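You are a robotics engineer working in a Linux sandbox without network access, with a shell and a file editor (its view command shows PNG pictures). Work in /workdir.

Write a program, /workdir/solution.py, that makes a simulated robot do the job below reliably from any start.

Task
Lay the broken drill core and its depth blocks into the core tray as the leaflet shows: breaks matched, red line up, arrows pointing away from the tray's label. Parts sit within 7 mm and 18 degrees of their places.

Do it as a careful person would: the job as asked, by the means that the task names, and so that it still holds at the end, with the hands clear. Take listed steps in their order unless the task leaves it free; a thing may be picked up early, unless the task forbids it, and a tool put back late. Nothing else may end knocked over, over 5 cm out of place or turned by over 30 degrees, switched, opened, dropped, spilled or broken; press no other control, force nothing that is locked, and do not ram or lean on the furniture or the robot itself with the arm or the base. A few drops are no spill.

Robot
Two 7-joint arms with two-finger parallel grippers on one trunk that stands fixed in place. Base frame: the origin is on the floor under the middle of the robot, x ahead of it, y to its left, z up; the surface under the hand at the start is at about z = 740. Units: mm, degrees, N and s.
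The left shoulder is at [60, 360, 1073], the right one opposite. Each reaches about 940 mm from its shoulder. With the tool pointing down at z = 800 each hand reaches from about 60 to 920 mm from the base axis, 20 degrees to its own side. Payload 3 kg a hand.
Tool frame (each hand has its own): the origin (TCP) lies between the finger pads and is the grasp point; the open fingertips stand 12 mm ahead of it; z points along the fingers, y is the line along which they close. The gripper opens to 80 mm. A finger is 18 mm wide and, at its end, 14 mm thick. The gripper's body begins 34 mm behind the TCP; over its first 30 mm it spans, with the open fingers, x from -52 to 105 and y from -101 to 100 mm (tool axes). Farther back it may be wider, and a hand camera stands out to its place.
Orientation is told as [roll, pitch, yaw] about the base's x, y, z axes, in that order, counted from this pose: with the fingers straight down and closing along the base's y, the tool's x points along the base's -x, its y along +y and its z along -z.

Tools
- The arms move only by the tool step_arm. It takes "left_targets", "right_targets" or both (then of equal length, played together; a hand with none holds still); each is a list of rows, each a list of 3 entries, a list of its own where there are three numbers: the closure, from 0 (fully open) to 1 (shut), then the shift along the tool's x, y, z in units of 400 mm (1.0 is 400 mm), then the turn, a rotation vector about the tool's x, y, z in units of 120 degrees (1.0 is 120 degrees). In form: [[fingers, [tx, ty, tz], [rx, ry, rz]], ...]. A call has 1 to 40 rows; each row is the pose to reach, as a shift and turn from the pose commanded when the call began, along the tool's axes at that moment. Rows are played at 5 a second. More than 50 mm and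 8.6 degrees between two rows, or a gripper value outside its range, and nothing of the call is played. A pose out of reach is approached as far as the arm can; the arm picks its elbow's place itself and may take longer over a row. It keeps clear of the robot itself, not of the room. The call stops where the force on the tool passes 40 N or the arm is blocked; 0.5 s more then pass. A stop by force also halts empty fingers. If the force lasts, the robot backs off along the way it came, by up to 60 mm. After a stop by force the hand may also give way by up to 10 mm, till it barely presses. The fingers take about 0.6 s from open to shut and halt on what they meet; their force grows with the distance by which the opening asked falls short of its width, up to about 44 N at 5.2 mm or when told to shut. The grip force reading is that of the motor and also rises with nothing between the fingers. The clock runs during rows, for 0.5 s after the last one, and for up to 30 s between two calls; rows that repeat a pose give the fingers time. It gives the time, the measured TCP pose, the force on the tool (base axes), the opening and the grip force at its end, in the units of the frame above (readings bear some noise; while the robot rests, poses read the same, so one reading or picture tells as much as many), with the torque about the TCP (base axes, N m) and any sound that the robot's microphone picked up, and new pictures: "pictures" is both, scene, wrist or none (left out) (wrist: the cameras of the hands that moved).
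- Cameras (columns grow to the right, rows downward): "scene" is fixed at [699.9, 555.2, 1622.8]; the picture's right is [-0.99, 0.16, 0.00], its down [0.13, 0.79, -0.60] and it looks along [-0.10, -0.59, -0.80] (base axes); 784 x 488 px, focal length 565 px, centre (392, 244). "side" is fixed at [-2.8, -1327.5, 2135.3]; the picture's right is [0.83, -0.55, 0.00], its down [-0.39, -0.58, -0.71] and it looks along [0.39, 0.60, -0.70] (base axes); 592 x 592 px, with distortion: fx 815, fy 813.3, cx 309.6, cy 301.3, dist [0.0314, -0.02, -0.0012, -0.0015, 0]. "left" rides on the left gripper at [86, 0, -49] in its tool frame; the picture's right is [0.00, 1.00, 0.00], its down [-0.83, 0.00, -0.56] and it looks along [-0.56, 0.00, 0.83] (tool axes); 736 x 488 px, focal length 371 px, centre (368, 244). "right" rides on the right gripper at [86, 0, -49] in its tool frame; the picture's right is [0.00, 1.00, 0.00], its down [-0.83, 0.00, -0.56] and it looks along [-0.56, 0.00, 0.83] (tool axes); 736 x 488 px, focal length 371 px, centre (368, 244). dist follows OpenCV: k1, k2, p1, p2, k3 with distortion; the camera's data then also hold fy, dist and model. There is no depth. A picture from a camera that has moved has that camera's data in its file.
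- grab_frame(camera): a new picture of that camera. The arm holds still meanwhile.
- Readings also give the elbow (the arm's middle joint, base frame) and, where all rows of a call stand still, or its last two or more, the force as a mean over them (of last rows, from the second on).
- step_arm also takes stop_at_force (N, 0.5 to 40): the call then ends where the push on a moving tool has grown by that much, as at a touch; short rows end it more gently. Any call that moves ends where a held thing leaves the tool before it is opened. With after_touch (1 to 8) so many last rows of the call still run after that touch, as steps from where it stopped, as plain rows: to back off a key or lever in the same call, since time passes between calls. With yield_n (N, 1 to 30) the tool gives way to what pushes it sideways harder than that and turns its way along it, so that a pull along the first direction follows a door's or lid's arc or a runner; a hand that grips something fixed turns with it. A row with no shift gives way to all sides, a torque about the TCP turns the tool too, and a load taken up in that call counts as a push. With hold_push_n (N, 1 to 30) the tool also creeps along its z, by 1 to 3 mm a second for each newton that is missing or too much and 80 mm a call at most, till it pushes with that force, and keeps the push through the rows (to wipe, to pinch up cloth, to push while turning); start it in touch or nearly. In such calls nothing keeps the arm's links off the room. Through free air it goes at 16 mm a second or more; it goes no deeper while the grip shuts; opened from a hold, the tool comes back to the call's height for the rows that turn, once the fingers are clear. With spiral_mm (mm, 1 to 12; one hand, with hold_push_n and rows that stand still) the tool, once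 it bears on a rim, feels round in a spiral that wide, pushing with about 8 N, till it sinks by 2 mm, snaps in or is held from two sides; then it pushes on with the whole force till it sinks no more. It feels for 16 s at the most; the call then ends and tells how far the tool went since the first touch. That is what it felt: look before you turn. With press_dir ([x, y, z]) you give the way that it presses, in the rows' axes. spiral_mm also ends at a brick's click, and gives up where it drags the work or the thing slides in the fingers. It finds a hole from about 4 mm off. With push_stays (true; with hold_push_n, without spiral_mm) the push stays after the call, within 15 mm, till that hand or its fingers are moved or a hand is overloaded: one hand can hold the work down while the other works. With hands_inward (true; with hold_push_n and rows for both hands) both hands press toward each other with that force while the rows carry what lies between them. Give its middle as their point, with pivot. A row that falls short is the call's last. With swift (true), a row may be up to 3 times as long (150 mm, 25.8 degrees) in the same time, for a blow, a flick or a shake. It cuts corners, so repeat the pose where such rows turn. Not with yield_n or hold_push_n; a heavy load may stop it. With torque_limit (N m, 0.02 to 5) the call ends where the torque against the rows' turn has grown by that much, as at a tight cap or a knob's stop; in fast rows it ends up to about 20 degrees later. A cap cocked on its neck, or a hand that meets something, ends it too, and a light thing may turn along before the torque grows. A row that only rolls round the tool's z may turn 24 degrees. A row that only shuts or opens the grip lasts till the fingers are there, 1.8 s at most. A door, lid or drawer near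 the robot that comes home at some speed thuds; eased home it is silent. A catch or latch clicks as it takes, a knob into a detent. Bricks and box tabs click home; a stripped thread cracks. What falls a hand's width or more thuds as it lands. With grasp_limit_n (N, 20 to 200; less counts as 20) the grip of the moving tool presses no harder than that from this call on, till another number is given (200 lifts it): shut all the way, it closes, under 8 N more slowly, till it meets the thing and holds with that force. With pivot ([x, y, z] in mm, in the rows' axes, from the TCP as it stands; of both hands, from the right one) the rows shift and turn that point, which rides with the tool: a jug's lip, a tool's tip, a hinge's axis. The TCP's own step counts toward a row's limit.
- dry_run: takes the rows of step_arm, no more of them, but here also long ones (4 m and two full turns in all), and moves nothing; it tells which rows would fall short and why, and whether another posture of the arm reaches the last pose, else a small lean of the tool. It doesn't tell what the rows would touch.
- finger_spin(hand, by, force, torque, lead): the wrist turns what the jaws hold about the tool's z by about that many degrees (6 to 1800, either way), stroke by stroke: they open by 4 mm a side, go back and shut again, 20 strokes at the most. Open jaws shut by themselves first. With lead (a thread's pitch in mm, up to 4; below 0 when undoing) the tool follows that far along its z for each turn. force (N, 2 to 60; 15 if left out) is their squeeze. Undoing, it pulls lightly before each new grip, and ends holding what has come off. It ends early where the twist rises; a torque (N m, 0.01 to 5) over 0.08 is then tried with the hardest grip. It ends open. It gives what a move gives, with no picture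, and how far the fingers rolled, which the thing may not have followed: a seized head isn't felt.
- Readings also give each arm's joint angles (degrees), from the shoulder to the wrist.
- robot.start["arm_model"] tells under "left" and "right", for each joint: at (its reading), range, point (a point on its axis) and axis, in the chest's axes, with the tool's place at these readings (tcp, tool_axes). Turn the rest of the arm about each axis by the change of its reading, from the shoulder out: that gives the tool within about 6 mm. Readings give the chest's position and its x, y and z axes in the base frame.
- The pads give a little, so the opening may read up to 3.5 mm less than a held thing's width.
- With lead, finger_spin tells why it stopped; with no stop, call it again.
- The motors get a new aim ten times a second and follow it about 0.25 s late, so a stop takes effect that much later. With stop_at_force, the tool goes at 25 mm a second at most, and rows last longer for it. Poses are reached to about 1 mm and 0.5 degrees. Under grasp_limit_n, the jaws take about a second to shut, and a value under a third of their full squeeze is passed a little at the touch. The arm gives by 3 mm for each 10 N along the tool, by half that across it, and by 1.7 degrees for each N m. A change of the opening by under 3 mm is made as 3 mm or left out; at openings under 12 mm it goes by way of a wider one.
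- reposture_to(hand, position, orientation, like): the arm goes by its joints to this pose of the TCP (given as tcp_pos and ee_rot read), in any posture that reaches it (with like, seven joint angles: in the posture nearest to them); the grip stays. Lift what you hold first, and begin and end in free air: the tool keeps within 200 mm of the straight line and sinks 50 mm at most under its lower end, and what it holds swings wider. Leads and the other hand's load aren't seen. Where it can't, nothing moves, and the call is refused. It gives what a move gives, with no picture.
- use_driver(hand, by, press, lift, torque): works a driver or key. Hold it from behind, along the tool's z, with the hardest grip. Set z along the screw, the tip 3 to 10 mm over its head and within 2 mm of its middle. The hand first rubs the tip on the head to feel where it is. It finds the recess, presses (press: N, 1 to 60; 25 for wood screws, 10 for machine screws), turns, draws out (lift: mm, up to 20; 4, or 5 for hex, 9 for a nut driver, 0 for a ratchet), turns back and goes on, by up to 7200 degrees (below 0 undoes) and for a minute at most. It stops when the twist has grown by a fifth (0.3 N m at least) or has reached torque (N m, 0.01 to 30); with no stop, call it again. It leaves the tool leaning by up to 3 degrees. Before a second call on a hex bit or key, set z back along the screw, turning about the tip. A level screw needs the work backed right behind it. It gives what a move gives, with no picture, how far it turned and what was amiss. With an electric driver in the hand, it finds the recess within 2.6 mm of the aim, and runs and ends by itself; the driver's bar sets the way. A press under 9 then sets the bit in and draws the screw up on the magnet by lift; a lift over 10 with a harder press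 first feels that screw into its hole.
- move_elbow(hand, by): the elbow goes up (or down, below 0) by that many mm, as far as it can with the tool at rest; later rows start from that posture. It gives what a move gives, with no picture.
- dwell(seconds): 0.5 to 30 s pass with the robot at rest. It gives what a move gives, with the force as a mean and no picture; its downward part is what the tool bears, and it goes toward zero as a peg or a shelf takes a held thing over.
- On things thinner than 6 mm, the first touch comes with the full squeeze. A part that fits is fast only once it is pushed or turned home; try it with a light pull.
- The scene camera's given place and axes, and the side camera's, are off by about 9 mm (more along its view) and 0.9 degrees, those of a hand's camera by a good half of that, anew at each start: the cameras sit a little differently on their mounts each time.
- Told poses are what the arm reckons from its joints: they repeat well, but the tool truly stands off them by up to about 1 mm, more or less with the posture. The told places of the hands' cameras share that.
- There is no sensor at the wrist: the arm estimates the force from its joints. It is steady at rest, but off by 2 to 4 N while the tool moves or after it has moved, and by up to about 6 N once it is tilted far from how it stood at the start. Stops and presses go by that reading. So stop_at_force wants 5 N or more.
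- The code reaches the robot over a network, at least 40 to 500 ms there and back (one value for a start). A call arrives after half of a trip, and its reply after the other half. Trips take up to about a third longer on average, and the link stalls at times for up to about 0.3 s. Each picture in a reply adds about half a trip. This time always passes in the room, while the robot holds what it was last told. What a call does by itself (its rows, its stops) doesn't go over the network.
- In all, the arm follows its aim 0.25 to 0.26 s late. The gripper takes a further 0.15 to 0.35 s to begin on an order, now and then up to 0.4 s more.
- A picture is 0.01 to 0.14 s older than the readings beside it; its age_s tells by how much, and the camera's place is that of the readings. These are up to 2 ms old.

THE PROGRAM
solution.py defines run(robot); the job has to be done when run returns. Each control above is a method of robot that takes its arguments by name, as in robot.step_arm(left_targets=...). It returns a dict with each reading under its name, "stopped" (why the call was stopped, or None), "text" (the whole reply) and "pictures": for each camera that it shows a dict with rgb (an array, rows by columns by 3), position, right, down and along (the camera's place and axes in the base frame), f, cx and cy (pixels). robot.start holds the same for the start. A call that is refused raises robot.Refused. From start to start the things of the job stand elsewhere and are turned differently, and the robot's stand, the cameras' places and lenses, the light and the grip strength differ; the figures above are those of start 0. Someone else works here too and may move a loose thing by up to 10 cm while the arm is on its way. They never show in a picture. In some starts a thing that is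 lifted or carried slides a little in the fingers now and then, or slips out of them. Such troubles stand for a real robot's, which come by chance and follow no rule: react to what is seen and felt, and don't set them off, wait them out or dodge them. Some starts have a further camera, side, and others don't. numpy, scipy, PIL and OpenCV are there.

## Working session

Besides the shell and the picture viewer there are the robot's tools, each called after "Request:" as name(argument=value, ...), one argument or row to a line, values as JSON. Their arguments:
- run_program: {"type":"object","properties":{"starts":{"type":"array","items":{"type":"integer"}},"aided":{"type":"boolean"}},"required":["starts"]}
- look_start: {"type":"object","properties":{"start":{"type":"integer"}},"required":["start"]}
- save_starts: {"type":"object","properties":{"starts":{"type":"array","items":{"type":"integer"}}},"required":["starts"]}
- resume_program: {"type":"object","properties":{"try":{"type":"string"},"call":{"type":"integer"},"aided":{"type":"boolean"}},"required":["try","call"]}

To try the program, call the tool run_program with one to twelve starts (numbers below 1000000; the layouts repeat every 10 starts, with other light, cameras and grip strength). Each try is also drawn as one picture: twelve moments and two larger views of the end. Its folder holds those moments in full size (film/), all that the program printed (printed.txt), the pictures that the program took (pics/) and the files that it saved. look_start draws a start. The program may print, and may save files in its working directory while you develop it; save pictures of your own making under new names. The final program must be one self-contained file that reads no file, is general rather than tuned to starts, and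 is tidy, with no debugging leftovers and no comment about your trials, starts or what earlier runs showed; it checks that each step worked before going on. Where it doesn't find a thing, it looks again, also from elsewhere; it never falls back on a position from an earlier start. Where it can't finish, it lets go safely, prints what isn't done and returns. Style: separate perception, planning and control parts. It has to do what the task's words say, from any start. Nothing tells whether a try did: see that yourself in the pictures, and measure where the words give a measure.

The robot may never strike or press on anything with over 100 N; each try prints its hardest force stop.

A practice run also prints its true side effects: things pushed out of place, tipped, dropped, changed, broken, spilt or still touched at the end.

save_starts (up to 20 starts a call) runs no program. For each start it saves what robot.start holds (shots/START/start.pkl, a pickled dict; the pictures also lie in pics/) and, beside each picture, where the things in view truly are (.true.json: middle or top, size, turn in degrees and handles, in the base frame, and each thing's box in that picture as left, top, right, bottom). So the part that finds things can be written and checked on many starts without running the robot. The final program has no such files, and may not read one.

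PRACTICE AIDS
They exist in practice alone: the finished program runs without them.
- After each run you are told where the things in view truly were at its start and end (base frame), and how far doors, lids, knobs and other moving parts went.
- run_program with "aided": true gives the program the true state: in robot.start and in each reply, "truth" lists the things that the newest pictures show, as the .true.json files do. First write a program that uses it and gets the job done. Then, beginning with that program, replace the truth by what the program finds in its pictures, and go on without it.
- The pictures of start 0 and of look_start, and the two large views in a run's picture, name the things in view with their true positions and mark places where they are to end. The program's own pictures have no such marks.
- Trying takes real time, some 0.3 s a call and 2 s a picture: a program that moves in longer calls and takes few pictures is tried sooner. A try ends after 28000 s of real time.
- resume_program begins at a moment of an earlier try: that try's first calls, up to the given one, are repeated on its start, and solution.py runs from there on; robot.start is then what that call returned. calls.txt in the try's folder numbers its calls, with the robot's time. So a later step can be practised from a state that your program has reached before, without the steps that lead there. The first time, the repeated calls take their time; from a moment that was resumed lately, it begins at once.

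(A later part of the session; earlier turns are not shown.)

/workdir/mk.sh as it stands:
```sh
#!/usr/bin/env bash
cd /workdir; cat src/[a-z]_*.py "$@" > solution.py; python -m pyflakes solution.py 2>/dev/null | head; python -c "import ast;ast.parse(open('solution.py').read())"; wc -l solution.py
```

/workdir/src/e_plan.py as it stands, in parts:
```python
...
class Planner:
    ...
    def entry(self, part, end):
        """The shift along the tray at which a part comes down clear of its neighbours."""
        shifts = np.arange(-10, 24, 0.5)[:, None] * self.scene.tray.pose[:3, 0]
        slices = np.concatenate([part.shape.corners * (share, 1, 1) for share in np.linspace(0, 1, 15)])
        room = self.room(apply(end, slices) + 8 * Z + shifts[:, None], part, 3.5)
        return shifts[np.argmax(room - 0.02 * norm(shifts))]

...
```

Request:
resume_program(
  try="033_start77",
  call=271,
)

```text
start 77: the program ran to its end; ended at 561 s after 1 calls; force stops 1, the hardest at 40 N; side effects: none; picture: runs/035_start77/film.png
truly, at the start (base frame, mm): yellow depth block middle [552.0, -144.0, 760.0], turned 154.0 degrees; short laterite piece middle [549.0, -389.0, 758.0], turned -38.0 degrees; long laterite piece middle [548.0, 293.0, 758.0], turned -125.0 degrees; short sandstone piece middle [537.0, 156.0, 758.0], turned -127.0 degrees; long sandstone piece middle [548.0, -486.0, 758.0], turned -52.0 degrees; green depth block middle [541.0, -53.0, 760.0], turned -92.0 degrees; long marl piece middle [632.0, 221.0, 766.0], turned -90.0 degrees; short marl piece middle [877.0, -532.0, 758.0], turned -83.0 degrees; long limestone piece middle [632.0, -526.0, 766.0], turned 90.0 degrees; short limestone piece middle [858.0,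 323.0, 758.0], turned 88.0 degrees; red depth block middle [564.0, 39.0, 760.0], turned 5.0 degrees; short basalt piece middle [700.0, -397.0, 766.0], turned -90.0 degrees; long basalt piece middle [700.0, 106.0, 766.0], turned -90.0 degrees; short granite piece middle [768.0, 240.0, 766.0], turned 90.0 degrees; long granite piece middle [768.0, -405.0, 766.0], turned -90.0 degrees; white depth block middle [548.0, -266.0, 760.0], turned 92.0 degrees
truly, at the end (base frame, mm): yellow depth block middle [773.0, -17.0, 765.0], turned 91.0 degrees; short laterite piece middle [774.0, -60.0, 763.0], turned -90.0 degrees; long laterite piece middle [773.0, -129.0, 763.0], turned -90.0 degrees; short sandstone piece middle [773.0, -199.0, 763.0], turned -90.0 degrees; long sandstone piece middle [773.0, -263.0, 763.0], turned -90.0 degrees; green depth block middle [715.0, -19.0, 765.0], turned -90.0 degrees; long marl piece middle [715.0, -77.0, 763.0], turned -90.0 degrees; short marl piece middle [715.0, -141.0, 763.0], turned -90.0 degrees; long limestone piece middle [715.0, -213.0, 763.0], turned -90.0 degrees; short limestone piece middle [715.0, -279.0, 763.0], turned -90.0 degrees; red depth block middle [657.0, -18.0, 765.0], turned -90.0 degrees; short basalt piece middle [700.0, -397.0, 766.0], turned -90.0 degrees; long basalt piece middle [699.0, 106.0, 766.0], turned -90.0 degrees; short granite piece middle [767.0, 241.0, 766.0], turned 90.0 degrees; long granite piece middle [768.0, -405.0, 766.0], turned -90.0 degrees; white depth block middle [548.0, -266.0, 760.0], turned 92.0 degrees
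clock: 559.6
left_tcp_pos: [657.1, -15.7, 776.3]
left_ee_rot: [-0.1, 0.3, -89.9]
left_wrist_force: [2.2, 0.1, 2.0]
left_ft_torque: [-0.08, 0.24, -0.01]
left_finger_gap: 36.5
left_grasp_force: 41.8
left_joint angles: [15.7, 53.3, 20.2, 85.6, -23.1, 45.6, -45.1]
left_elbow: [341.1, 252.0, 1200.2]
left joints allow a turn about the tool's z of: [180.0, -200.0] 

clock: 560.7
left_tcp_pos: [657.3, -15.9, 776.4]
left_ee_rot: [-0.3, 0.8, -89.9]
left_wrist_force: [2.3, 0.7, 0.9]
left_mean force: [2.0, 0.59, 2.74]
left_ft_torque: [-0.28, 0.35, 0.04]
left_finger_gap: 44.5
left_grasp_force: 0.0
left_joint angles: [16.0, 53.4, 20.1, 85.1, -23.2, 46.3, -45.0]
left_elbow: [341.0, 250.0, 1199.1]
left joints allow a turn about the tool's z of: [180.0, -200.0]
stops so far: 1, the hardest at 40 N
stopped in row 1 (left hand): the force on the tool passed its limit at 40 N (the readings are from after the stop); the commanded pose is now the measured one
```

Request:
resume_program(
  try="033_start77",
  call=272,
)

```text
start 77: the program ran to its end; ended at 562 s after 1 calls; force stops 1, the hardest at 40 N; side effects: none; picture: runs/036_start77/film.png
truly, at the start (base frame, mm): yellow depth block middle [552.0, -144.0, 760.0], turned 154.0 degrees; short laterite piece middle [549.0, -389.0, 758.0], turned -38.0 degrees; long laterite piece middle [548.0, 293.0, 758.0], turned -125.0 degrees; short sandstone piece middle [537.0, 156.0, 758.0], turned -127.0 degrees; long sandstone piece middle [548.0, -486.0, 758.0], turned -52.0 degrees; green depth block middle [541.0, -53.0, 760.0], turned -92.0 degrees; long marl piece middle [632.0, 221.0, 766.0], turned -90.0 degrees; short marl piece middle [877.0, -532.0, 758.0], turned -83.0 degrees; long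 limestone piece middle [632.0, -526.0, 766.0], turned 90.0 degrees; short limestone piece middle [858.0, 323.0, 758.0], turned 88.0 degrees; red depth block middle [564.0, 39.0, 760.0], turned 5.0 degrees; short basalt piece middle [700.0, -397.0, 766.0], turned -90.0 degrees; long basalt piece middle [700.0, 106.0, 766.0], turned -90.0 degrees; short granite piece middle [768.0, 240.0, 766.0], turned 90.0 degrees; long granite piece middle [768.0, -405.0, 766.0], turned -90.0 degrees; white depth block middle [548.0, -266.0, 760.0], turned 92.0 degrees
truly, at the end (base frame, mm): yellow depth block middle [773.0, -17.0, 765.0], turned 91.0 degrees; short laterite piece middle [774.0, -60.0, 763.0], turned -90.0 degrees; long laterite piece middle [773.0, -129.0, 763.0], turned -90.0 degrees; short sandstone piece middle [773.0, -199.0, 763.0], turned -90.0 degrees; long sandstone piece middle [773.0, -263.0, 763.0], turned -90.0 degrees; green depth block middle [715.0, -19.0, 765.0], turned -90.0 degrees; long marl piece middle [715.0, -77.0, 763.0], turned -90.0 degrees; short marl piece middle [715.0, -141.0, 763.0], turned -90.0 degrees; long limestone piece middle [715.0, -213.0, 763.0], turned -90.0 degrees; short limestone piece middle [715.0, -279.0, 763.0], turned -90.0 degrees; red depth block middle [657.0, -18.0, 765.0], turned -90.0 degrees; short basalt piece middle [700.0, -397.0, 766.0], turned -90.0 degrees; long basalt piece middle [699.0, 106.0, 766.0], turned -90.0 degrees; short granite piece middle [767.0, 241.0, 766.0], turned 90.0 degrees; long granite piece middle [768.0, -405.0, 766.0], turned -90.0 degrees; white depth block middle [548.0, -266.0, 760.0], turned 92.0 degrees
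clock: 560.7
left_tcp_pos: [657.3, -15.9, 776.4]
left_ee_rot: [-0.3, 0.8, -89.9]
left_wrist_force: [2.3, 0.7, 0.9]
left_mean force: [2.0, 0.59, 2.74]
left_ft_torque: [-0.28, 0.35, 0.04]
left_finger_gap: 44.5
left_grasp_force: 0.1
left_joint angles: [16.0, 53.4, 20.1, 85.1, -23.2, 46.3, -45.0]
left_elbow: [341.1, 250.2, 1199.0]
left joints allow a turn about the tool's z of: [180.0, -200.0]
stops so far: 1, the hardest at 40 N
stopped in row 1 (left hand): the force on the tool passed its limit at 40 N (the readings are from after the stop); the commanded pose is now the measured one 

clock: 561.9
left_tcp_pos: [657.2, -15.9, 776.5]
left_ee_rot: [-0.4, 0.8, -89.9]
left_wrist_force: [2.9, 0.7, -0.1]
left_mean force: [2.91, 0.69, -0.05]
left_ft_torque: [-0.28, 0.39, 0.05]
left_finger_gap: 44.5
left_grasp_force: 0.0
left_joint angles: [15.9, 53.4, 20.1, 85.0, -23.1, 46.4, -45.1]
left_elbow: [341.1, 250.2, 1199.0]
left joints allow a turn about the tool's z of: [180.0, -200.0]
stops so far: 1, the hardest at 40 N
```

```bash
cd /workdir && cat > solution.py <<'E'
def run(robot):
    def step(tag,gap,shift=(0,0,0),**k):
        r=robot.step_arm(left_targets=[[1-gap/80,[s/400 for s in shift],[0,0,0]]]*3,**k)
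        print(tag,r["left_tcp_pos"],r["left_ee_rot"],r["left_finger_gap"],r["left_wrist_force"],(r["stopped"] or "")[:80])
    step("open40",40);step("open44",44.2,pictures="wrist");step("shut",0)
    step("open44",44.2);step("shut",0)
    step("away from wall",0,(-2,0,0));step("open44",44.2);step("shut",0)
    step("back",0,(2,0,0));step("open44",44.2);step("open48",48);step("open52",52,pictures="wrist")
E
```

```text
(no output)
```

Request:
resume_program(
  try="033_start77",
  call=271,
)

```text
start 77: the program ran to its end; ended at 577 s after 12 calls; force stops 1, the hardest at 40 N; side effects: cr block1 is still touched; picture: runs/037_start77/film.png
truly, at the start (base frame, mm): yellow depth block middle [552.0, -144.0, 760.0], turned 154.0 degrees; short laterite piece middle [549.0, -389.0, 758.0], turned -38.0 degrees; long laterite piece middle [548.0, 293.0, 758.0], turned -125.0 degrees; short sandstone piece middle [537.0, 156.0, 758.0], turned -127.0 degrees; long sandstone piece middle [548.0, -486.0, 758.0], turned -52.0 degrees; green depth block middle [541.0, -53.0, 760.0], turned -92.0 degrees; long marl piece middle [632.0, 221.0, 766.0], turned -90.0 degrees; short marl piece middle [877.0, -532.0, 758.0], turned -83.0 degrees; long limestone piece middle [632.0, -526.0, 766.0], turned 90.0 degrees; short limestone piece middle [858.0, 323.0, 758.0], turned 88.0 degrees; red depth block middle [564.0, 39.0, 760.0], turned 5.0 degrees; short basalt piece middle [700.0, -397.0, 766.0], turned -90.0 degrees; long basalt piece middle [700.0, 106.0, 766.0], turned -90.0 degrees; short granite piece middle [768.0, 240.0, 766.0], turned 90.0 degrees; long granite piece middle [768.0, -405.0, 766.0], turned -90.0 degrees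; white depth block middle [548.0, -266.0, 760.0], turned 92.0 degrees
truly, at the end (base frame, mm): yellow depth block middle [773.0, -17.0, 765.0], turned 91.0 degrees; short laterite piece middle [774.0, -60.0, 763.0], turned -90.0 degrees; long laterite piece middle [773.0, -129.0, 763.0], turned -90.0 degrees; short sandstone piece middle [773.0, -199.0, 763.0], turned -90.0 degrees; long sandstone piece middle [773.0, -263.0, 763.0], turned -90.0 degrees; green depth block middle [716.0, -19.0, 765.0], turned -90.0 degrees; long marl piece middle [715.0, -77.0, 763.0], turned -90.0 degrees; short marl piece middle [715.0, -141.0, 763.0], turned -90.0 degrees; long limestone piece middle [715.0, -213.0, 763.0], turned -90.0 degrees; short limestone piece middle [715.0, -279.0, 763.0], turned -90.0 degrees; red depth block middle [657.0, -18.0, 765.0], turned -90.0 degrees; short basalt piece middle [700.0, -397.0, 766.0], turned -90.0 degrees; long basalt piece middle [699.0, 106.0, 766.0], turned -90.0 degrees; short granite piece middle [767.0, 241.0, 766.0], turned 90.0 degrees; long granite piece middle [768.0, -405.0, 766.0], turned -90.0 degrees; white depth block middle [548.0, -266.0, 760.0], turned 92.0 degrees
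open40 [657.3, -16.6, 776.5] [-0.2, 0.8, -89.9] 44.8 [2.6, 0.1, 1.3] stopped in row 3 (left hand): the force on the tool passed its limit at 40 N (th
open44 [657.3, -16.5, 776.6] [-0.2, 0.8, -89.9] 44.8 [2.6, 0.1, 1.1] 
shut [657.4, -16.4, 776.7] [-0.2, 0.8, -89.9] 36.5 [2.7, 0.2, 1.6] 
open44 [657.4, -16.4, 776.7] [-0.2, 0.8, -89.9] 44.5 [3.3, 0.7, 1.5] 
shut [657.5, -16.5, 776.8] [-0.2, 0.7, -89.9] 36.5 [3.3, 0.2, 1.7] 
away from wall [656.9, -17.8, 776.7] [-0.2, 0.7, -89.9] 36.5 [2.7, 0.4, 2.9] 
open44 [656.9, -17.8, 776.7] [-0.2, 0.7, -89.9] 44.5 [2.3, -0.2, 2.2] 
shut [656.9, -17.8, 776.7] [-0.2, 0.7, -89.9] 36.5 [2.3, -0.3, 2.3] 
back [657.5, -16.2, 776.7] [-0.2, 0.7, -89.9] 36.5 [2.0, 0.1, 0.4] 
open44 [657.5, -16.2, 776.7] [-0.2, 0.7, -89.9] 44.5 [1.5, 1.4, 0.5] 
open48 [657.2, -16.4, 778.0] [0.1, 0.8, -89.8] 48.3 [1.3, 0.6, 3.4] 
open52 [656.9, -16.6, 779.1] [0.1, 0.6, -89.7] 51.8 [-0.2, 1.6, 5.3]
```

```bash
cd /workdir && cp -r src src_bak6 && sed -i 's/8 \* Z + shifts\[:, None\], part, 3.5)/8 * Z + shifts[:, None], part, 5.5)/' src/e_plan.py && grep -n "part, 5.5" src/e_plan.py && cat src/b_percept.py
```

```text
403:        room = self.room(apply(end, slices) + 8 * Z + shifts[:, None], part, 5.5)


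# ======================================================================================
# Perception: pictures and colours
# ======================================================================================

# log(red / green), log(blue / green) and log brightness, less the table's: mean, then spread.
# Things that take on their surroundings' tint in shade have a second entry for that.
COLOURS = {
    "table": [((-0.003, 0.005, 0.05), (0.018, 0.026, 0.25)), ((0.008, -0.015, -0.55), (0.017, 0.024, 0.3))],
    "pale": [((-0.052, 0.097, 0.2), (0.02, 0.028, 0.3)), ((-0.036, 0.066, -0.4), (0.02, 0.028, 0.25))],
    "tray": [((-0.166, 0.24, 0.15), (0.022, 0.028, 0.28)), ((-0.155, 0.235, -0.5), (0.03, 0.04, 0.3))],
    "wood": [((0.135, -0.105, -0.2), (0.032, 0.042, 0.3)), ((0.2, -0.18, -0.85), (0.05, 0.06, 0.35))],
    "laterite": [((0.41, -0.27, -0.45), (0.05, 0.07, 0.33)), ((0.37, -0.24, -1.25), (0.04, 0.06, 0.25))],
    "sandstone": [((0.077, -0.185, -0.12), (0.022, 0.032, 0.33))],
    "marl": [((-0.168, -0.04, -0.38), (0.03, 0.04, 0.35))],
    "basalt": [((-0.063, 0.178, -0.75), (0.028, 0.033, 0.3)), ((-0.01, 0.12, -1.5), (0.035, 0.04, 0.3))],
    "granite": [((0.2, 0.06, -0.2), (0.04, 0.035, 0.33)), ((0.25, 0.0, -1.1), (0.035, 0.04, 0.35))],
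    "yellow": [((0.125, -1.03, -0.2), (0.05, 0.25, 0.35))],
    "green": [((-0.65, -0.235, -0.55), (0.16, 0.07, 0.35))],
    "red": [((0.85, 0.06, -0.45), (0.17, 0.1, 0.35))],
}


def log_colours(rgb, blur):
    logs = np.log(cv2.GaussianBlur(rgb.astype(np.float32), (0, 0), blur) + 4)
    return np.dstack([logs[..., 0] - logs[..., 1], logs[..., 2] - logs[..., 1], logs.mean(axis=2)])


def likelihood(values, mean, spread):
    squares = np.square((values - np.float32(mean)) / np.float32(spread)) @ np.ones(3, np.float32)
    return np.exp(-0.5 * np.minimum(squares, 80)) / float(np.prod(spread))


def sample(image, pixels):
    """The image's values at pixel places given in any array shape; 0 outside it."""
    count = pixels.size // 2
    rows = np.zeros((count // 64 + 1, 64, 2), np.float32)
    rows.reshape(-1, 2)[:count] = pixels.reshape(-1, 2)
    values = cv2.remap(image, rows, None, cv2.INTER_LINEAR).reshape((-1,) + image.shape[2:])
    return values[:count].reshape(pixels.shape[:-1] + image.shape[2:])


def packed(shares):
    """An image of values from 0 to 1 in little memory."""
    return zlib.compress((shares * 50).round().astype(np.uint8), 1)


def unpacked(data):
    return np.frombuffer(zlib.decompress(data), np.uint8) / np.float32(50)


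class Camera:
    """What is learnt of a hand camera: how it sits off its told pose, and how the table looks in it."""

    def __init__(self):
        self.mount, self.table_colour = pose(), None


class Picture:
    """A hand camera's picture. covers are the corner sets of what rides with the hand and blocks the view."""

    def __init__(self, shot, camera, covers):
        self.rgb, self.camera, self.covers = shot["rgb"], camera, covers
        self.focal, self.centre = shot["f"], np.array([shot["cx"], shot["cy"]]) - 0.5
        self.told = pose(shot["position"])
        self.told[:3, :3] = Rotation.from_matrix(
            np.column_stack([shot["right"], shot["down"], shot["along"]])).as_matrix()
        self.locate()

    def locate(self):
        """Takes over the camera's calibration."""
        self.pose = self.told @ self.camera.mount
        self.eye = self.pose[:3, 3]
        self.open = 1 - cv2.dilate(self.mask(self.covers), np.ones((9, 9)))

    def cover(self, corners):
        self.covers.append(corners)
        self.locate()

    def project(self, points):
        seen = local(self.pose, points)
        pixels = self.focal * seen[..., :2] / np.maximum(seen[..., 2:], 1.0) + self.centre
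        return np.where(seen[..., 2:] > 0, pixels, 1e3 * seen[..., :2]).clip(-2e4, 2e4)

    def mask(self, corner_sets):
        """1 where any of these convex bodies shows."""
        image = np.zeros(self.rgb.shape[:2], np.float32)
        for corners in corner_sets:
            if (local(self.pose, corners)[:, 2] > 0).all():
                cv2.fillConvexPoly(image, cv2.convexHull(self.project(corners).round().astype(np.int32)), 1)
        return image

    def shows(self, points):
        return sample(self.open, self.project(points)) > 0.99

    @functools.lru_cache(maxsize=4)
    def colours(self):
        return log_colours(self.rgb, 0.6) * np.float32([3, 3, 1])

    def maps(self):
        """The packed maps of how likely each pixel is to show each colour, or any ground that parts lie on."""
        values = log_colours(self.rgb, 1.0) - np.float32(self.camera.table_colour)
        odds = {name: sum(likelihood(values, *entry) for entry in entries) for name, entries in COLOURS.items()}
        total = sum(odds.values()) + 0.3
        odds["ground"] = odds["table"] + odds["wood"] + odds["tray"]
        return {name: packed(odd / total) for name, odd in odds.items()}

    def share(self, colour):
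        return unpacked(self.maps[colour]).reshape(self.open.shape)

    def body(self, shape):
        """For each pixel, how likely it is to show a thing like this, with its red mark if it has one."""
        key = "marked " + shape.colour if len(shape.mark_edges) else shape.colour
        if key not in self.maps:
            own = self.share(shape.colour)
            marked = own + np.minimum(self.share("red"), cv2.dilate(own, np.ones((51, 51))))
            self.maps[key] = packed(cv2.morphologyEx(marked, cv2.MORPH_CLOSE, np.ones((7, 7))))
        return self.share(key)


def seen_share(pictures, images, points):
    """The mean of the images at these points, over the pictures that show them."""
    total = count = 0.0
    for picture, image in zip(pictures, images):
        pixels = picture.project(points)
        weight = sample(picture.open, pixels)
        total, count = total + weight * sample(image, pixels), count + weight
    return total / np.maximum(count, 0.5)


# ======================================================================================
# Perception: fitting a shape to the edges in pictures
# ======================================================================================

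Edges = namedtuple("Edges", "points normals targets weights")
Fit = namedtuple("Fit", "pose score count")
NO_FIT, score_of = Fit(None, 0.0, 0), operator.attrgetter("score")
RAY_STEPS = np.r_[-40:-5:6, -3, -1.5, 1.5, 3, 5:30:3, 30:110:6]


def find_edges(picture, shape, frame, others, reach):
    """For each visible point on the shape's edges, the likeliest edge within reach pixels of it."""
    eye = local(frame, picture.eye)
    rows = np.concatenate([shape.edges(eye), shape.mark_edges])
    painted = np.arange(len(rows)) >= len(rows) - len(shape.mark_edges)
    keep = picture.shows(apply(frame, rows[:, 0])) & ~(painted & (unit(eye - rows[:, 0])[:, 2] < 0.2))
    rows, painted = rows[keep], painted[keep]
    rays = rows[:, None, 0] + unit(eye - rows[:, 0])[:, None] * RAY_STEPS[:, None]
    inside = shape.distance(rays, 1.0) < -0.15
    crease = inside[:, RAY_STEPS < 0].any(axis=1)
    keep = ~inside[:, RAY_STEPS > 0].any(axis=1)
    ahead = apply(frame, rays[:, RAY_STEPS > 0])
    for other in others:
        keep &= other.distance(ahead, 1.0).min(axis=1) > 0.1
    if keep.sum() < 5:
        return None
    rows, painted, crease = rows[keep], painted[keep, None], crease[keep, None]

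    pixels = picture.project(apply(frame, rows[:, 0]))
    along, outward = (picture.project(apply(frame, rows[:, 0] + 0.2 * rows[:, i])) - pixels for i in (1, 2))
    along = unit(along)
    normals = along[:, ::-1] * [1, -1]
    normals *= np.where(dot(normals, outward) < 0, -1, 1)[:, None]
    offsets = np.arange(-round(reach) - 3, round(reach) + 3.1, 0.5)
    lines = pixels[:, None] + normals[:, None] * offsets[:, None]
    strips = np.stack([lines + step * along[:, None] for step in (-1.5, 0, 1.5)])
    colours, body, red, shown = (sample(image, strips).mean(axis=0) for image in (
        picture.colours(), picture.body(shape), picture.share("red"), picture.open))

    before, after = slice(1, -11), slice(11, -1)
    expected = np.where(painted, (0.15 + red[:, 3:-9]) * (1 - red[:, after]),
                        np.where(crease, (0.1 + body[:, before]) * body[:, after],
                                 (0.1 + body[:, before]) * (1 - 0.75 * body[:, after])))
    step = colours[:, 8:-4] - colours[:, 4:-8]
    strength = np.where(painted, np.maximum(-step[..., 0], 0), norm(step))
    if len(shape.mark_edges):
        strength *= np.where(crease & ~painted, 1 - np.maximum(red[:, 3:-9], red[:, 9:-3]), 1)
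    offsets = offsets[6:-6]
    merit = expected * np.tanh(strength / 0.2) * np.exp(-0.5 * (offsets / reach) ** 2)
    merit *= (np.minimum(shown[:, before], shown[:, after]) > 0.99) & (strength > 0.04)
    peaks = (strength[:, 1:-1] >= strength[:, :-2]) & (strength[:, 1:-1] > strength[:, 2:])
    merit = merit[:, 1:-1] * peaks
    best = merit.argmax(axis=1) + 1
    low, top, high = (strength[np.arange(len(best)), best + i] for i in (-1, 0, 1))
    found = offsets[best] + np.clip(0.25 * (high - low) / np.maximum(2 * top - low - high, 1e-6), -0.25, 0.25)
    return Edges(rows[:, 0], normals, pixels + normals * found[:, None], np.minimum(3 * merit.max(axis=1), 1))


def edge_errors(picture, frame, edges):
    """The edges' errors in pixels, and how they grow with a step of the shape and of the camera's mount."""
    points = apply(frame, edges.points)
    errors = dot(picture.project(points) - edges.targets, edges.normals)
    seen = local(picture.pose, points)
    slope = np.column_stack([edges.normals, -dot(edges.normals, seen[:, :2]) / seen[:, 2]])
    slope *= picture.focal / seen[:, 2:]
    in_base = slope @ picture.pose[:3, :3].T
    return (errors, np.hstack([in_base, np.radians(np.cross(points - frame[:3, 3], in_base))]),
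            -np.hstack([slope, np.radians(np.cross(seen, slope))]))


def fit(pictures, shape, guess, others=(), reaches=(5, 3, 1.5, 1), slack=(10, 10, 10, 20, 20, 20), axes=None,
        cameras=()):
    """Moves a shape from a guess until its edges lie on those in the pictures.

    reaches are the search widths of the rounds in mm. slack is how far the guess may be off, along and
    about its own axes or the given ones. The mounts of the given cameras are adjusted along with the shape.
    """
    frame, score, count = guess, 0.0, 0
    others = [other for other in others if other.distance(guess[None, :3, 3], 200)[0] < norm(shape.high) + 110]
    own_axes = np.kron(np.eye(2), (guess if axes is None else axes)[:3, :3].T) / np.array(slack)[:, None]
    for reach in reaches:
        found = []
        for picture in pictures:
            pixels = max(2.0, reach * picture.focal / norm(picture.eye - frame[:3, 3]))
            edges = find_edges(picture, shape, frame, others, pixels)
            if edges:
                found.append((picture, edges, pixels))
        if not found:
            return Fit(guess, 0.0, 0)
        for tolerance in (1.0, 0.5, 0.3):
            matrix = np.zeros((6 + 6 * len(cameras),) * 2)
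            vector = np.zeros(len(matrix))
            matrix[:6, :6] = own_axes.T @ own_axes
            vector[:6] = matrix[:6, :6] @ np.r_[(frame - guess)[:3, 3], turn_of(frame @ inverse(guess))]
            for i, camera in enumerate(cameras):
                span, firmness = slice(6 + 6 * i, 12 + 6 * i), 1 / np.square([5, 5, 8, 0.6, 0.6, 0.6])
                matrix[span, span] = np.diag(firmness)
                vector[span] = firmness * np.r_[camera.mount[:3, 3], turn_of(camera.mount)]
            hits = []
            for picture, edges, pixels in found:
                errors, by_shape, by_mount = edge_errors(picture, frame, edges)
                slopes = np.hstack([by_shape] + [by_mount * (camera is picture.camera) for camera in cameras])
                weights = 0.3 * edges.weights / (1 + (errors / (tolerance * pixels)) ** 2) ** 2
                matrix += slopes.T @ (weights[:, None] * slopes)
                vector += slopes.T @ (weights * errors)
                hits.append(edges.weights * (np.abs(errors) < 0.6 * pixels))
            change = -np.linalg.solve(matrix, vector).reshape(-1, 2, 3)
            frame = moved(frame, *change[0])
            for camera, step in zip(cameras, change[1:]):
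                camera.mount = camera.mount @ moved(pose(), *step)
            for picture in pictures if cameras else ():
                picture.locate()
            score, count = np.concatenate(hits).mean(), sum(map(len, hits))
    return Fit(frame, score, count)
```

```bash
cd /workdir && cat src/c_find.py
```

```text
# ======================================================================================
# Perception: finding things
# ======================================================================================

CELL = 4.0
GROUND = grid(np.arange(380, 1040, CELL), np.arange(-1000, 760, CELL), [0])[:, :, 0]


def usual_table_colour(pictures, height):
    """The table's colour in a camera: that which best explains the commonest colours in its pictures."""
    points = GROUND[::2, ::2].reshape(-1, 3) + height * Z
    colours = np.concatenate([sample(log_colours(picture.rgb, 1.5), picture.project(points))[picture.shows(points)]
                              for picture in pictures])
    tints, casts = cKDTree(colours[:, :2]), grid(np.arange(-0.1, 0.3, 0.01), np.arange(-0.4, 0, 0.01)).reshape(-1, 2)
    counts = [tints.query_ball_point(casts + COLOURS[name][0][0][:2], 0.025, return_length=True)
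              for name in ("table", "pale", "tray", "wood")]
    middle = casts[np.sqrt(counts).sum(axis=0).argmax()]
    for _ in range(3):
        middle = np.median(colours[tints.query_ball_point(middle[:2], 0.03)], axis=0)
    return middle


def ground_map(pictures, colour, height):
    """How much of a colour the pictures show at each cell of a level plane."""
    return seen_share(pictures, [picture.share(colour) for picture in pictures], GROUND + height * Z)


def peaks_of(scores, least, apart):
    """The cells of a map's peaks, best first."""
    scores = scores.copy()
    while scores.max() > least:
        cell = np.unravel_index(scores.argmax(), scores.shape)
        yield cell
        scores[norm(GROUND - GROUND[cell]) < apart] = least


def board_guesses(pictures, shape, height):
    """For each flat thing like the tray that may lie on the table, its rough poses at four quarter turns."""
    shares = ground_map(pictures, shape.colour, height + 14) - ground_map(pictures, "table", height + 14)
    cells = grid(*[np.arange(-54, 55) * CELL] * 2, [0])[:, :, 0]
    scores = []
    for yaw in range(0, 180, 2):
        outside = (np.abs(local(pose(yaw=yaw), cells)) - shape.high)[..., :2].max(axis=-1) - 6
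        weights = np.clip(-outside / CELL, -1, 1) * np.clip((24 - outside) / CELL, 0, 1)
        scores.append(cv2.filter2D(shares, -1, weights / weights.clip(0).sum()))
    scores = np.array(scores)
    for peak in peaks_of(scores.max(axis=0), 0.45, 200):
        near = norm(GROUND - GROUND[peak]) < 40
        yaws = 2 * scores[:, peak[0], peak[1]].argmax() + np.arange(0, 360, 90)
        yield [pose(GROUND[near][scores[yaw % 180 // 2][near].argmax()] + height * Z, yaw) for yaw in yaws]


def spots_like(pictures, shape, height):
    """Places where the pictures show a patch of a part's colour amid the table, a rack or the tray."""
    radii = norm(grid(*[np.arange(-17, 18) * CELL] * 2))
    disc, ring = np.exp(-0.5 * (radii / 11) ** 2), (radii > 45) & (radii < 68)
    points, scores = GROUND + (height + 20) * Z, 0.0
    for picture in pictures:
        pixels = picture.project(points)
        shown = sample(picture.open, pixels) * (unit(picture.eye - points)[..., 2] > 0.42)
        own = shown * sample(picture.body(shape), pixels)
        seen, around, ground = (cv2.filter2D(image, -1, ring / ring.sum())
                                for image in (shown, own, shown * sample(picture.share("ground"), pixels)))
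        seen = np.maximum(seen, 0.3)
        patch = cv2.filter2D(own, -1, disc / disc.sum()) - around / seen
        scores = np.maximum(scores, patch * np.minimum(2 * ground / seen, 1))
    return [points[cell] for cell in itertools.islice(peaks_of(scores, 0.4, 45), 24)]


def overlap(pictures, shape, frame, scale=1.0, covers=()):
    """The area of a shape's outline in the pictures, less some convex covers', and how much of it has its colour."""
    bodies, total = [apply(frame, shape.corners * scale), *covers], np.zeros(2)
    for picture in pictures:
        outlines = [cv2.convexHull((8 * picture.project(corners)).astype(np.int32))[:, 0] for corners in bodies]
        low, high = (outlines[0].min(axis=0) // 8).clip(0), (outlines[0].max(axis=0) // 8 + 2).clip(0)
        window = np.s_[low[1]:high[1], low[0]:high[0]]
        if picture.open[window].size:
            mask = np.zeros_like(picture.open[window])
            for outline in outlines:
                cv2.fillConvexPoly(mask, outline - 8 * low, int(outline is outlines[0]), shift=3)
            mask *= picture.open[window]
            pixel = local(picture.pose, frame[:3, 3])[2] / picture.focal
            total += np.array([mask.sum(), (mask * picture.body(shape)[window]).sum()]) * pixel ** 2
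    return total / len(pictures)


def contrast(pictures, shape, frame, others=()):
    """How much more of a shape's colour lies within its outline than just outside it, from 0 to 1.

    Neighbours are left out where they are tall enough to hide the shape, or have its colour.
    """
    covers = [apply(other.pose, prism.corners)
              for other in others if other.distance(frame[None, :3, 3], 70)[0] < 70
              for prism in other.shape.prisms if np.ptp(prism.corners[:, 2]) > 25 or other.shape.colour == shape.colour]
    inner = overlap(pictures, shape, frame, 1.0, covers)
    outer = overlap(pictures, shape, frame, 1 + 8 / shape.high, covers) - inner
    return inner[1] / max(inner[0], 200) - outer[1] / max(outer[0], 200)


def match_outline(pictures, shape, frames):
    """Takes the best of some attitudes, and shifts and turns it until it covers the most of the shape's colour."""
    def gain(frame):
        return overlap(pictures, shape, frame) @ [-0.5, 1]

    best = frames[0]
    axes = [X, Y] + [unit(picture.eye - best[:3, 3]) for picture in pictures[:-1]]
    for size in (8, 4, 2):
        if size > 2:
            best = max([best] + [moved(frame, (best - frame)[:3, 3]) for frame in frames], key=gain)
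        most = gain(best)
        steps = [(sign * size * axis, None) for axis in axes for sign in (1, -1)]
        steps += [(0, sign * 2 * size * Z) for sign in (1, -1)]
        for _ in range(6):
            before = most
            for step in steps:
                trial = moved(best, *step)
                if (value := gain(trial)) > most:
                    best, most = trial, value
            if most == before:
                break
    return best


def mark_hidden(pictures, frame):
    return all(unit(local(frame, picture.eye))[2] < 0.2 for picture in pictures)


def match_mark(pictures, shape, frame):
    """Rolls a core's pose until its mark lies on the red in the pictures, or is out of sight if they show none."""
    frames = frame @ np.array([pose((x, 0, 0), roll=roll) for roll in range(-180, 180, 3) for x in (-3, 0, 3)])
    points, scores = apply(frames, shape.mark), 0.0
    for picture in pictures:
        plain = picture.camera.table_colour[0] + COLOURS[shape.colour][0][0][0]
        redness = np.clip((picture.colours()[..., 0] / 3 - plain) / 0.4, 0, 1) * picture.body(shape)
        facing = dot(unit(picture.eye - frames[:, :3, 3]), frames[:, :3, 2])
        scores += np.clip(2 * facing, 0, 1) * sample(picture.open * (redness - 0.25), picture.project(points)).mean(1)
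        scores -= 0.01 * facing
    return frames[scores.argmax()]


def best_views(pictures, shape, spot):
    """Up to three pictures from different places that show a patch of the shape's colour well."""
    def worth(picture):
        middle, around = (picture.project(spot + size * np.array([X, -X, Y, -Y])) for size in (10, 40))
        own = (sample(picture.body(shape), middle) * sample(picture.open, middle)).mean()
        sight = picture.eye - spot
        return (own * (0.2 + sample(picture.open, around).mean()) / norm(sight)) ** 2 * sight[2]

    views = []
    for picture in sorted(pictures, key=worth, reverse=True):
        if all(norm(picture.eye - view.eye) > 60 and worth(picture) > 0.15 * worth(view) for view in views):
            views.append(picture)
    return views[:3]


def seen_through(picture, shape, frame):
    """The share of a part's top through which the picture shows the ground; near 0 if the part is there."""
    points = apply(frame, 0.75 * shape.skin)
    pixels = picture.project(points[points[:, 2] >= np.percentile(points[:, 2], 70)])
    ground, own = sample(picture.share("ground"), pixels), sample(picture.body(shape), pixels)
    return (sample(picture.open, pixels) * np.minimum(ground, 1 - own)).mean()


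def fit_part(views, shape, guess, others, **options):
    """Like fit, with a score that also weighs the part's colour and how much of it is in view."""
    frame, score, count = fit(views, shape, guess, others, **options)
    shown = max(view.shows(apply(frame, shape.skin)).mean() for view in views)
    return Fit(frame, score * max(contrast(views, shape, frame, others), 0) * np.clip(2 * shown - 0.6, 0, 1), count)


def print_seen(picture, shape, frame):
    """How plainly a block shows its four digits where it should, from 0 to 1."""
    eye = unit(local(frame, picture.eye))
    points = grid([np.sign(eye[0]) * shape.high[0]], np.arange(-13.5, 14), [2.5, 6.5, 8, 9.5, 11, 12.5, 16.5])
    levels = sample(picture.colours()[..., 2], picture.project(apply(frame, points))).reshape(4, 7, -1).mean(axis=1)
    darkness = np.minimum(levels[:, 0], levels[:, -1]) - levels[:, 1:-1].mean(axis=1)
    return np.clip(darkness.min() / 0.08, 0, 1) * (abs(eye[0]) > 0.2)


def rough_poses(views, shape, spot, attitudes):
    """The poses in which a part's outline matches the patch of colour at a spot.

    A core's roll is told by its mark; where that is out of sight, several rolls are given.
    """
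    for rest in attitudes:
        guess = match_outline(views, shape, [pose(spot, yaw) @ moved(rest, -20 * Z) for yaw in range(0, 360, 20)])
        if contrast(views, shape, guess) < 0.4:
            continue
        if isinstance(shape, Block):
            yield guess
            continue
        for frame in (match_mark(views, shape, guess @ pose(yaw=yaw)) for yaw in (0, 180)):
            if mark_hidden(views, frame):
                yield from (match_outline(views, shape, [frame @ pose(roll=roll)]) for roll in (-72, -24, 24, 72))
            else:
                yield match_mark(views, shape, match_outline(views, shape, [frame]))


def textured(grey):
    return np.abs(cv2.Sobel(cv2.GaussianBlur(np.log(grey + np.float32(30)), (0, 0), 1), -1, 1, 0)) > 0.12


def stereo_points(first, second, third, known):
    """Points on the textured surfaces in pictures taken side by side, but for those on known convex bodies.

    The first two pictures are matched with each other, and the third has to bear each match out.
    """
    right, base = unit(second.eye - first.eye), norm(second.eye - first.eye)
    down = unit(np.cross(first.pose[:3, 2], right))
    pixels = grid(*map(np.arange, first.open.shape))[..., ::-1] - first.centre
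    rays = pixels @ [right, down] + first.focal * np.cross(right, down)
    greys = [sample(cv2.GaussianBlur(picture.rgb[..., 1], (0, 0), 0.8), picture.project(picture.eye + rays))
             for picture in (first, second)]
    matcher = cv2.StereoSGBM_create(0, 96, 5, 200, 800, disp12MaxDiff=1, uniquenessRatio=20,
                                    speckleWindowSize=150, speckleRange=1)
    disparity = matcher.compute(*(np.pad(grey, ((0, 0), (96, 0))) for grey in greys))[:, 96:] / 16
    matched = textured(greys[0]) & (800 * disparity > first.focal * base)
    points = first.eye + rays[matched] * base / disparity[matched][:, None]
    points = points[::len(points) // 30000 + 1]
    keep = sample(cv2.dilate(np.float32(textured(third.rgb[..., 1])), np.ones((3, 3))), third.project(points)) > 0.5
    for picture in (first, second, third):
        keep &= sample(cv2.erode(picture.open - picture.mask(known), np.ones((25, 25))), picture.project(points)) > 0.99
    colours = [sample(picture.colours(), picture.project(points)) for picture in (first, second)]
    return points[keep & (norm(colours[0] - colours[1]) < 0.2)]


def vacant(pictures, points):
    """Which points are in free air for sure, as a picture shows the table or a rack through them."""
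    result = np.zeros(points.shape[:-1], bool)
    for picture in pictures:
        ground = cv2.erode(picture.open * (picture.share("table") + picture.share("wood")), np.ones((7, 7)))
        result |= sample(ground, picture.project(points)) > 0.8
    return result


def find_leaflet(pictures, tray):
    """The leaflet's stand: the sloping plane beyond the tray on which all pictures agree about the print; or None."""
    def plane(step):
        return pose(tray[:3, 3] + (step[0], 0, 80), step[1] - 90, 0, LEAFLET_SLOPE)

    def accord(step):
        points, details = apply(plane(step), patch), []
        for picture, grey in zip(pictures, greys):
            pixels = picture.project(points)
            slopes = cv2.Sobel(cv2.GaussianBlur(sample(grey, pixels), (0, 0), 1.5), -1, 0, 1)
            details.append(np.tanh(4.5 * slopes) * cv2.erode(sample(picture.open, pixels), np.ones((7, 7))))
        return np.square(sum(details)).sum() / (np.square(details).sum() + 1e-6)

    patch = grid(np.arange(-150, 150, 3), np.arange(-60, 60, 3), [0])[:, :, 0]
    greys = [cv2.GaussianBlur(picture.colours()[..., 2], (0, 0), 1.5) for picture in pictures]
    steps = grid(np.arange(130, 290, 4), np.arange(-20, 21, 4)).reshape(-1, 2)
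    accords = [accord(step) for step in steps]
    if max(accords) < 1.5 * np.median(accords):
        return None
    frame = plane(max(steps[np.argmax(accords)] + grid(*[np.arange(-3, 4)] * 2).reshape(-1, 2), key=accord))
    frame = frame @ pose((0, (tray[2, 3] - frame[2, 3]) / frame[2, 1], 0))
    along = np.arange(-450, 450, 2)
    runs = ndimage.label(vacant(pictures, apply(frame, grid(along, np.arange(24, 120, 3), [0]))).mean((1, 2)) < 0.6)[0]
    along = along[runs == runs[len(runs) // 2]]
    return Thing(leaflet_stand(along[[0, -1]]), frame @ pose(roll=-LEAFLET_SLOPE))
```

```bash
cd /workdir && ./mk.sh && awk 'length>120' solution.py | wc -l && grep -n "open(\|pickle\|truth\|import " solution.py && md5sum solution.py && cp solution.py /tmp/final_candidate.py
```

```text
1937 solution.py
0
10:import contextlib
11:import functools
12:import itertools
13:import operator
14:import zlib
15:from collections import namedtuple
17:import cv2
18:import numpy as np
19:from scipy import ndimage
20:from scipy.spatial import cKDTree
21:from scipy.spatial.transform import Rotation
ad563824a2c830992f6ad46aa624fe6b  solution.py
```

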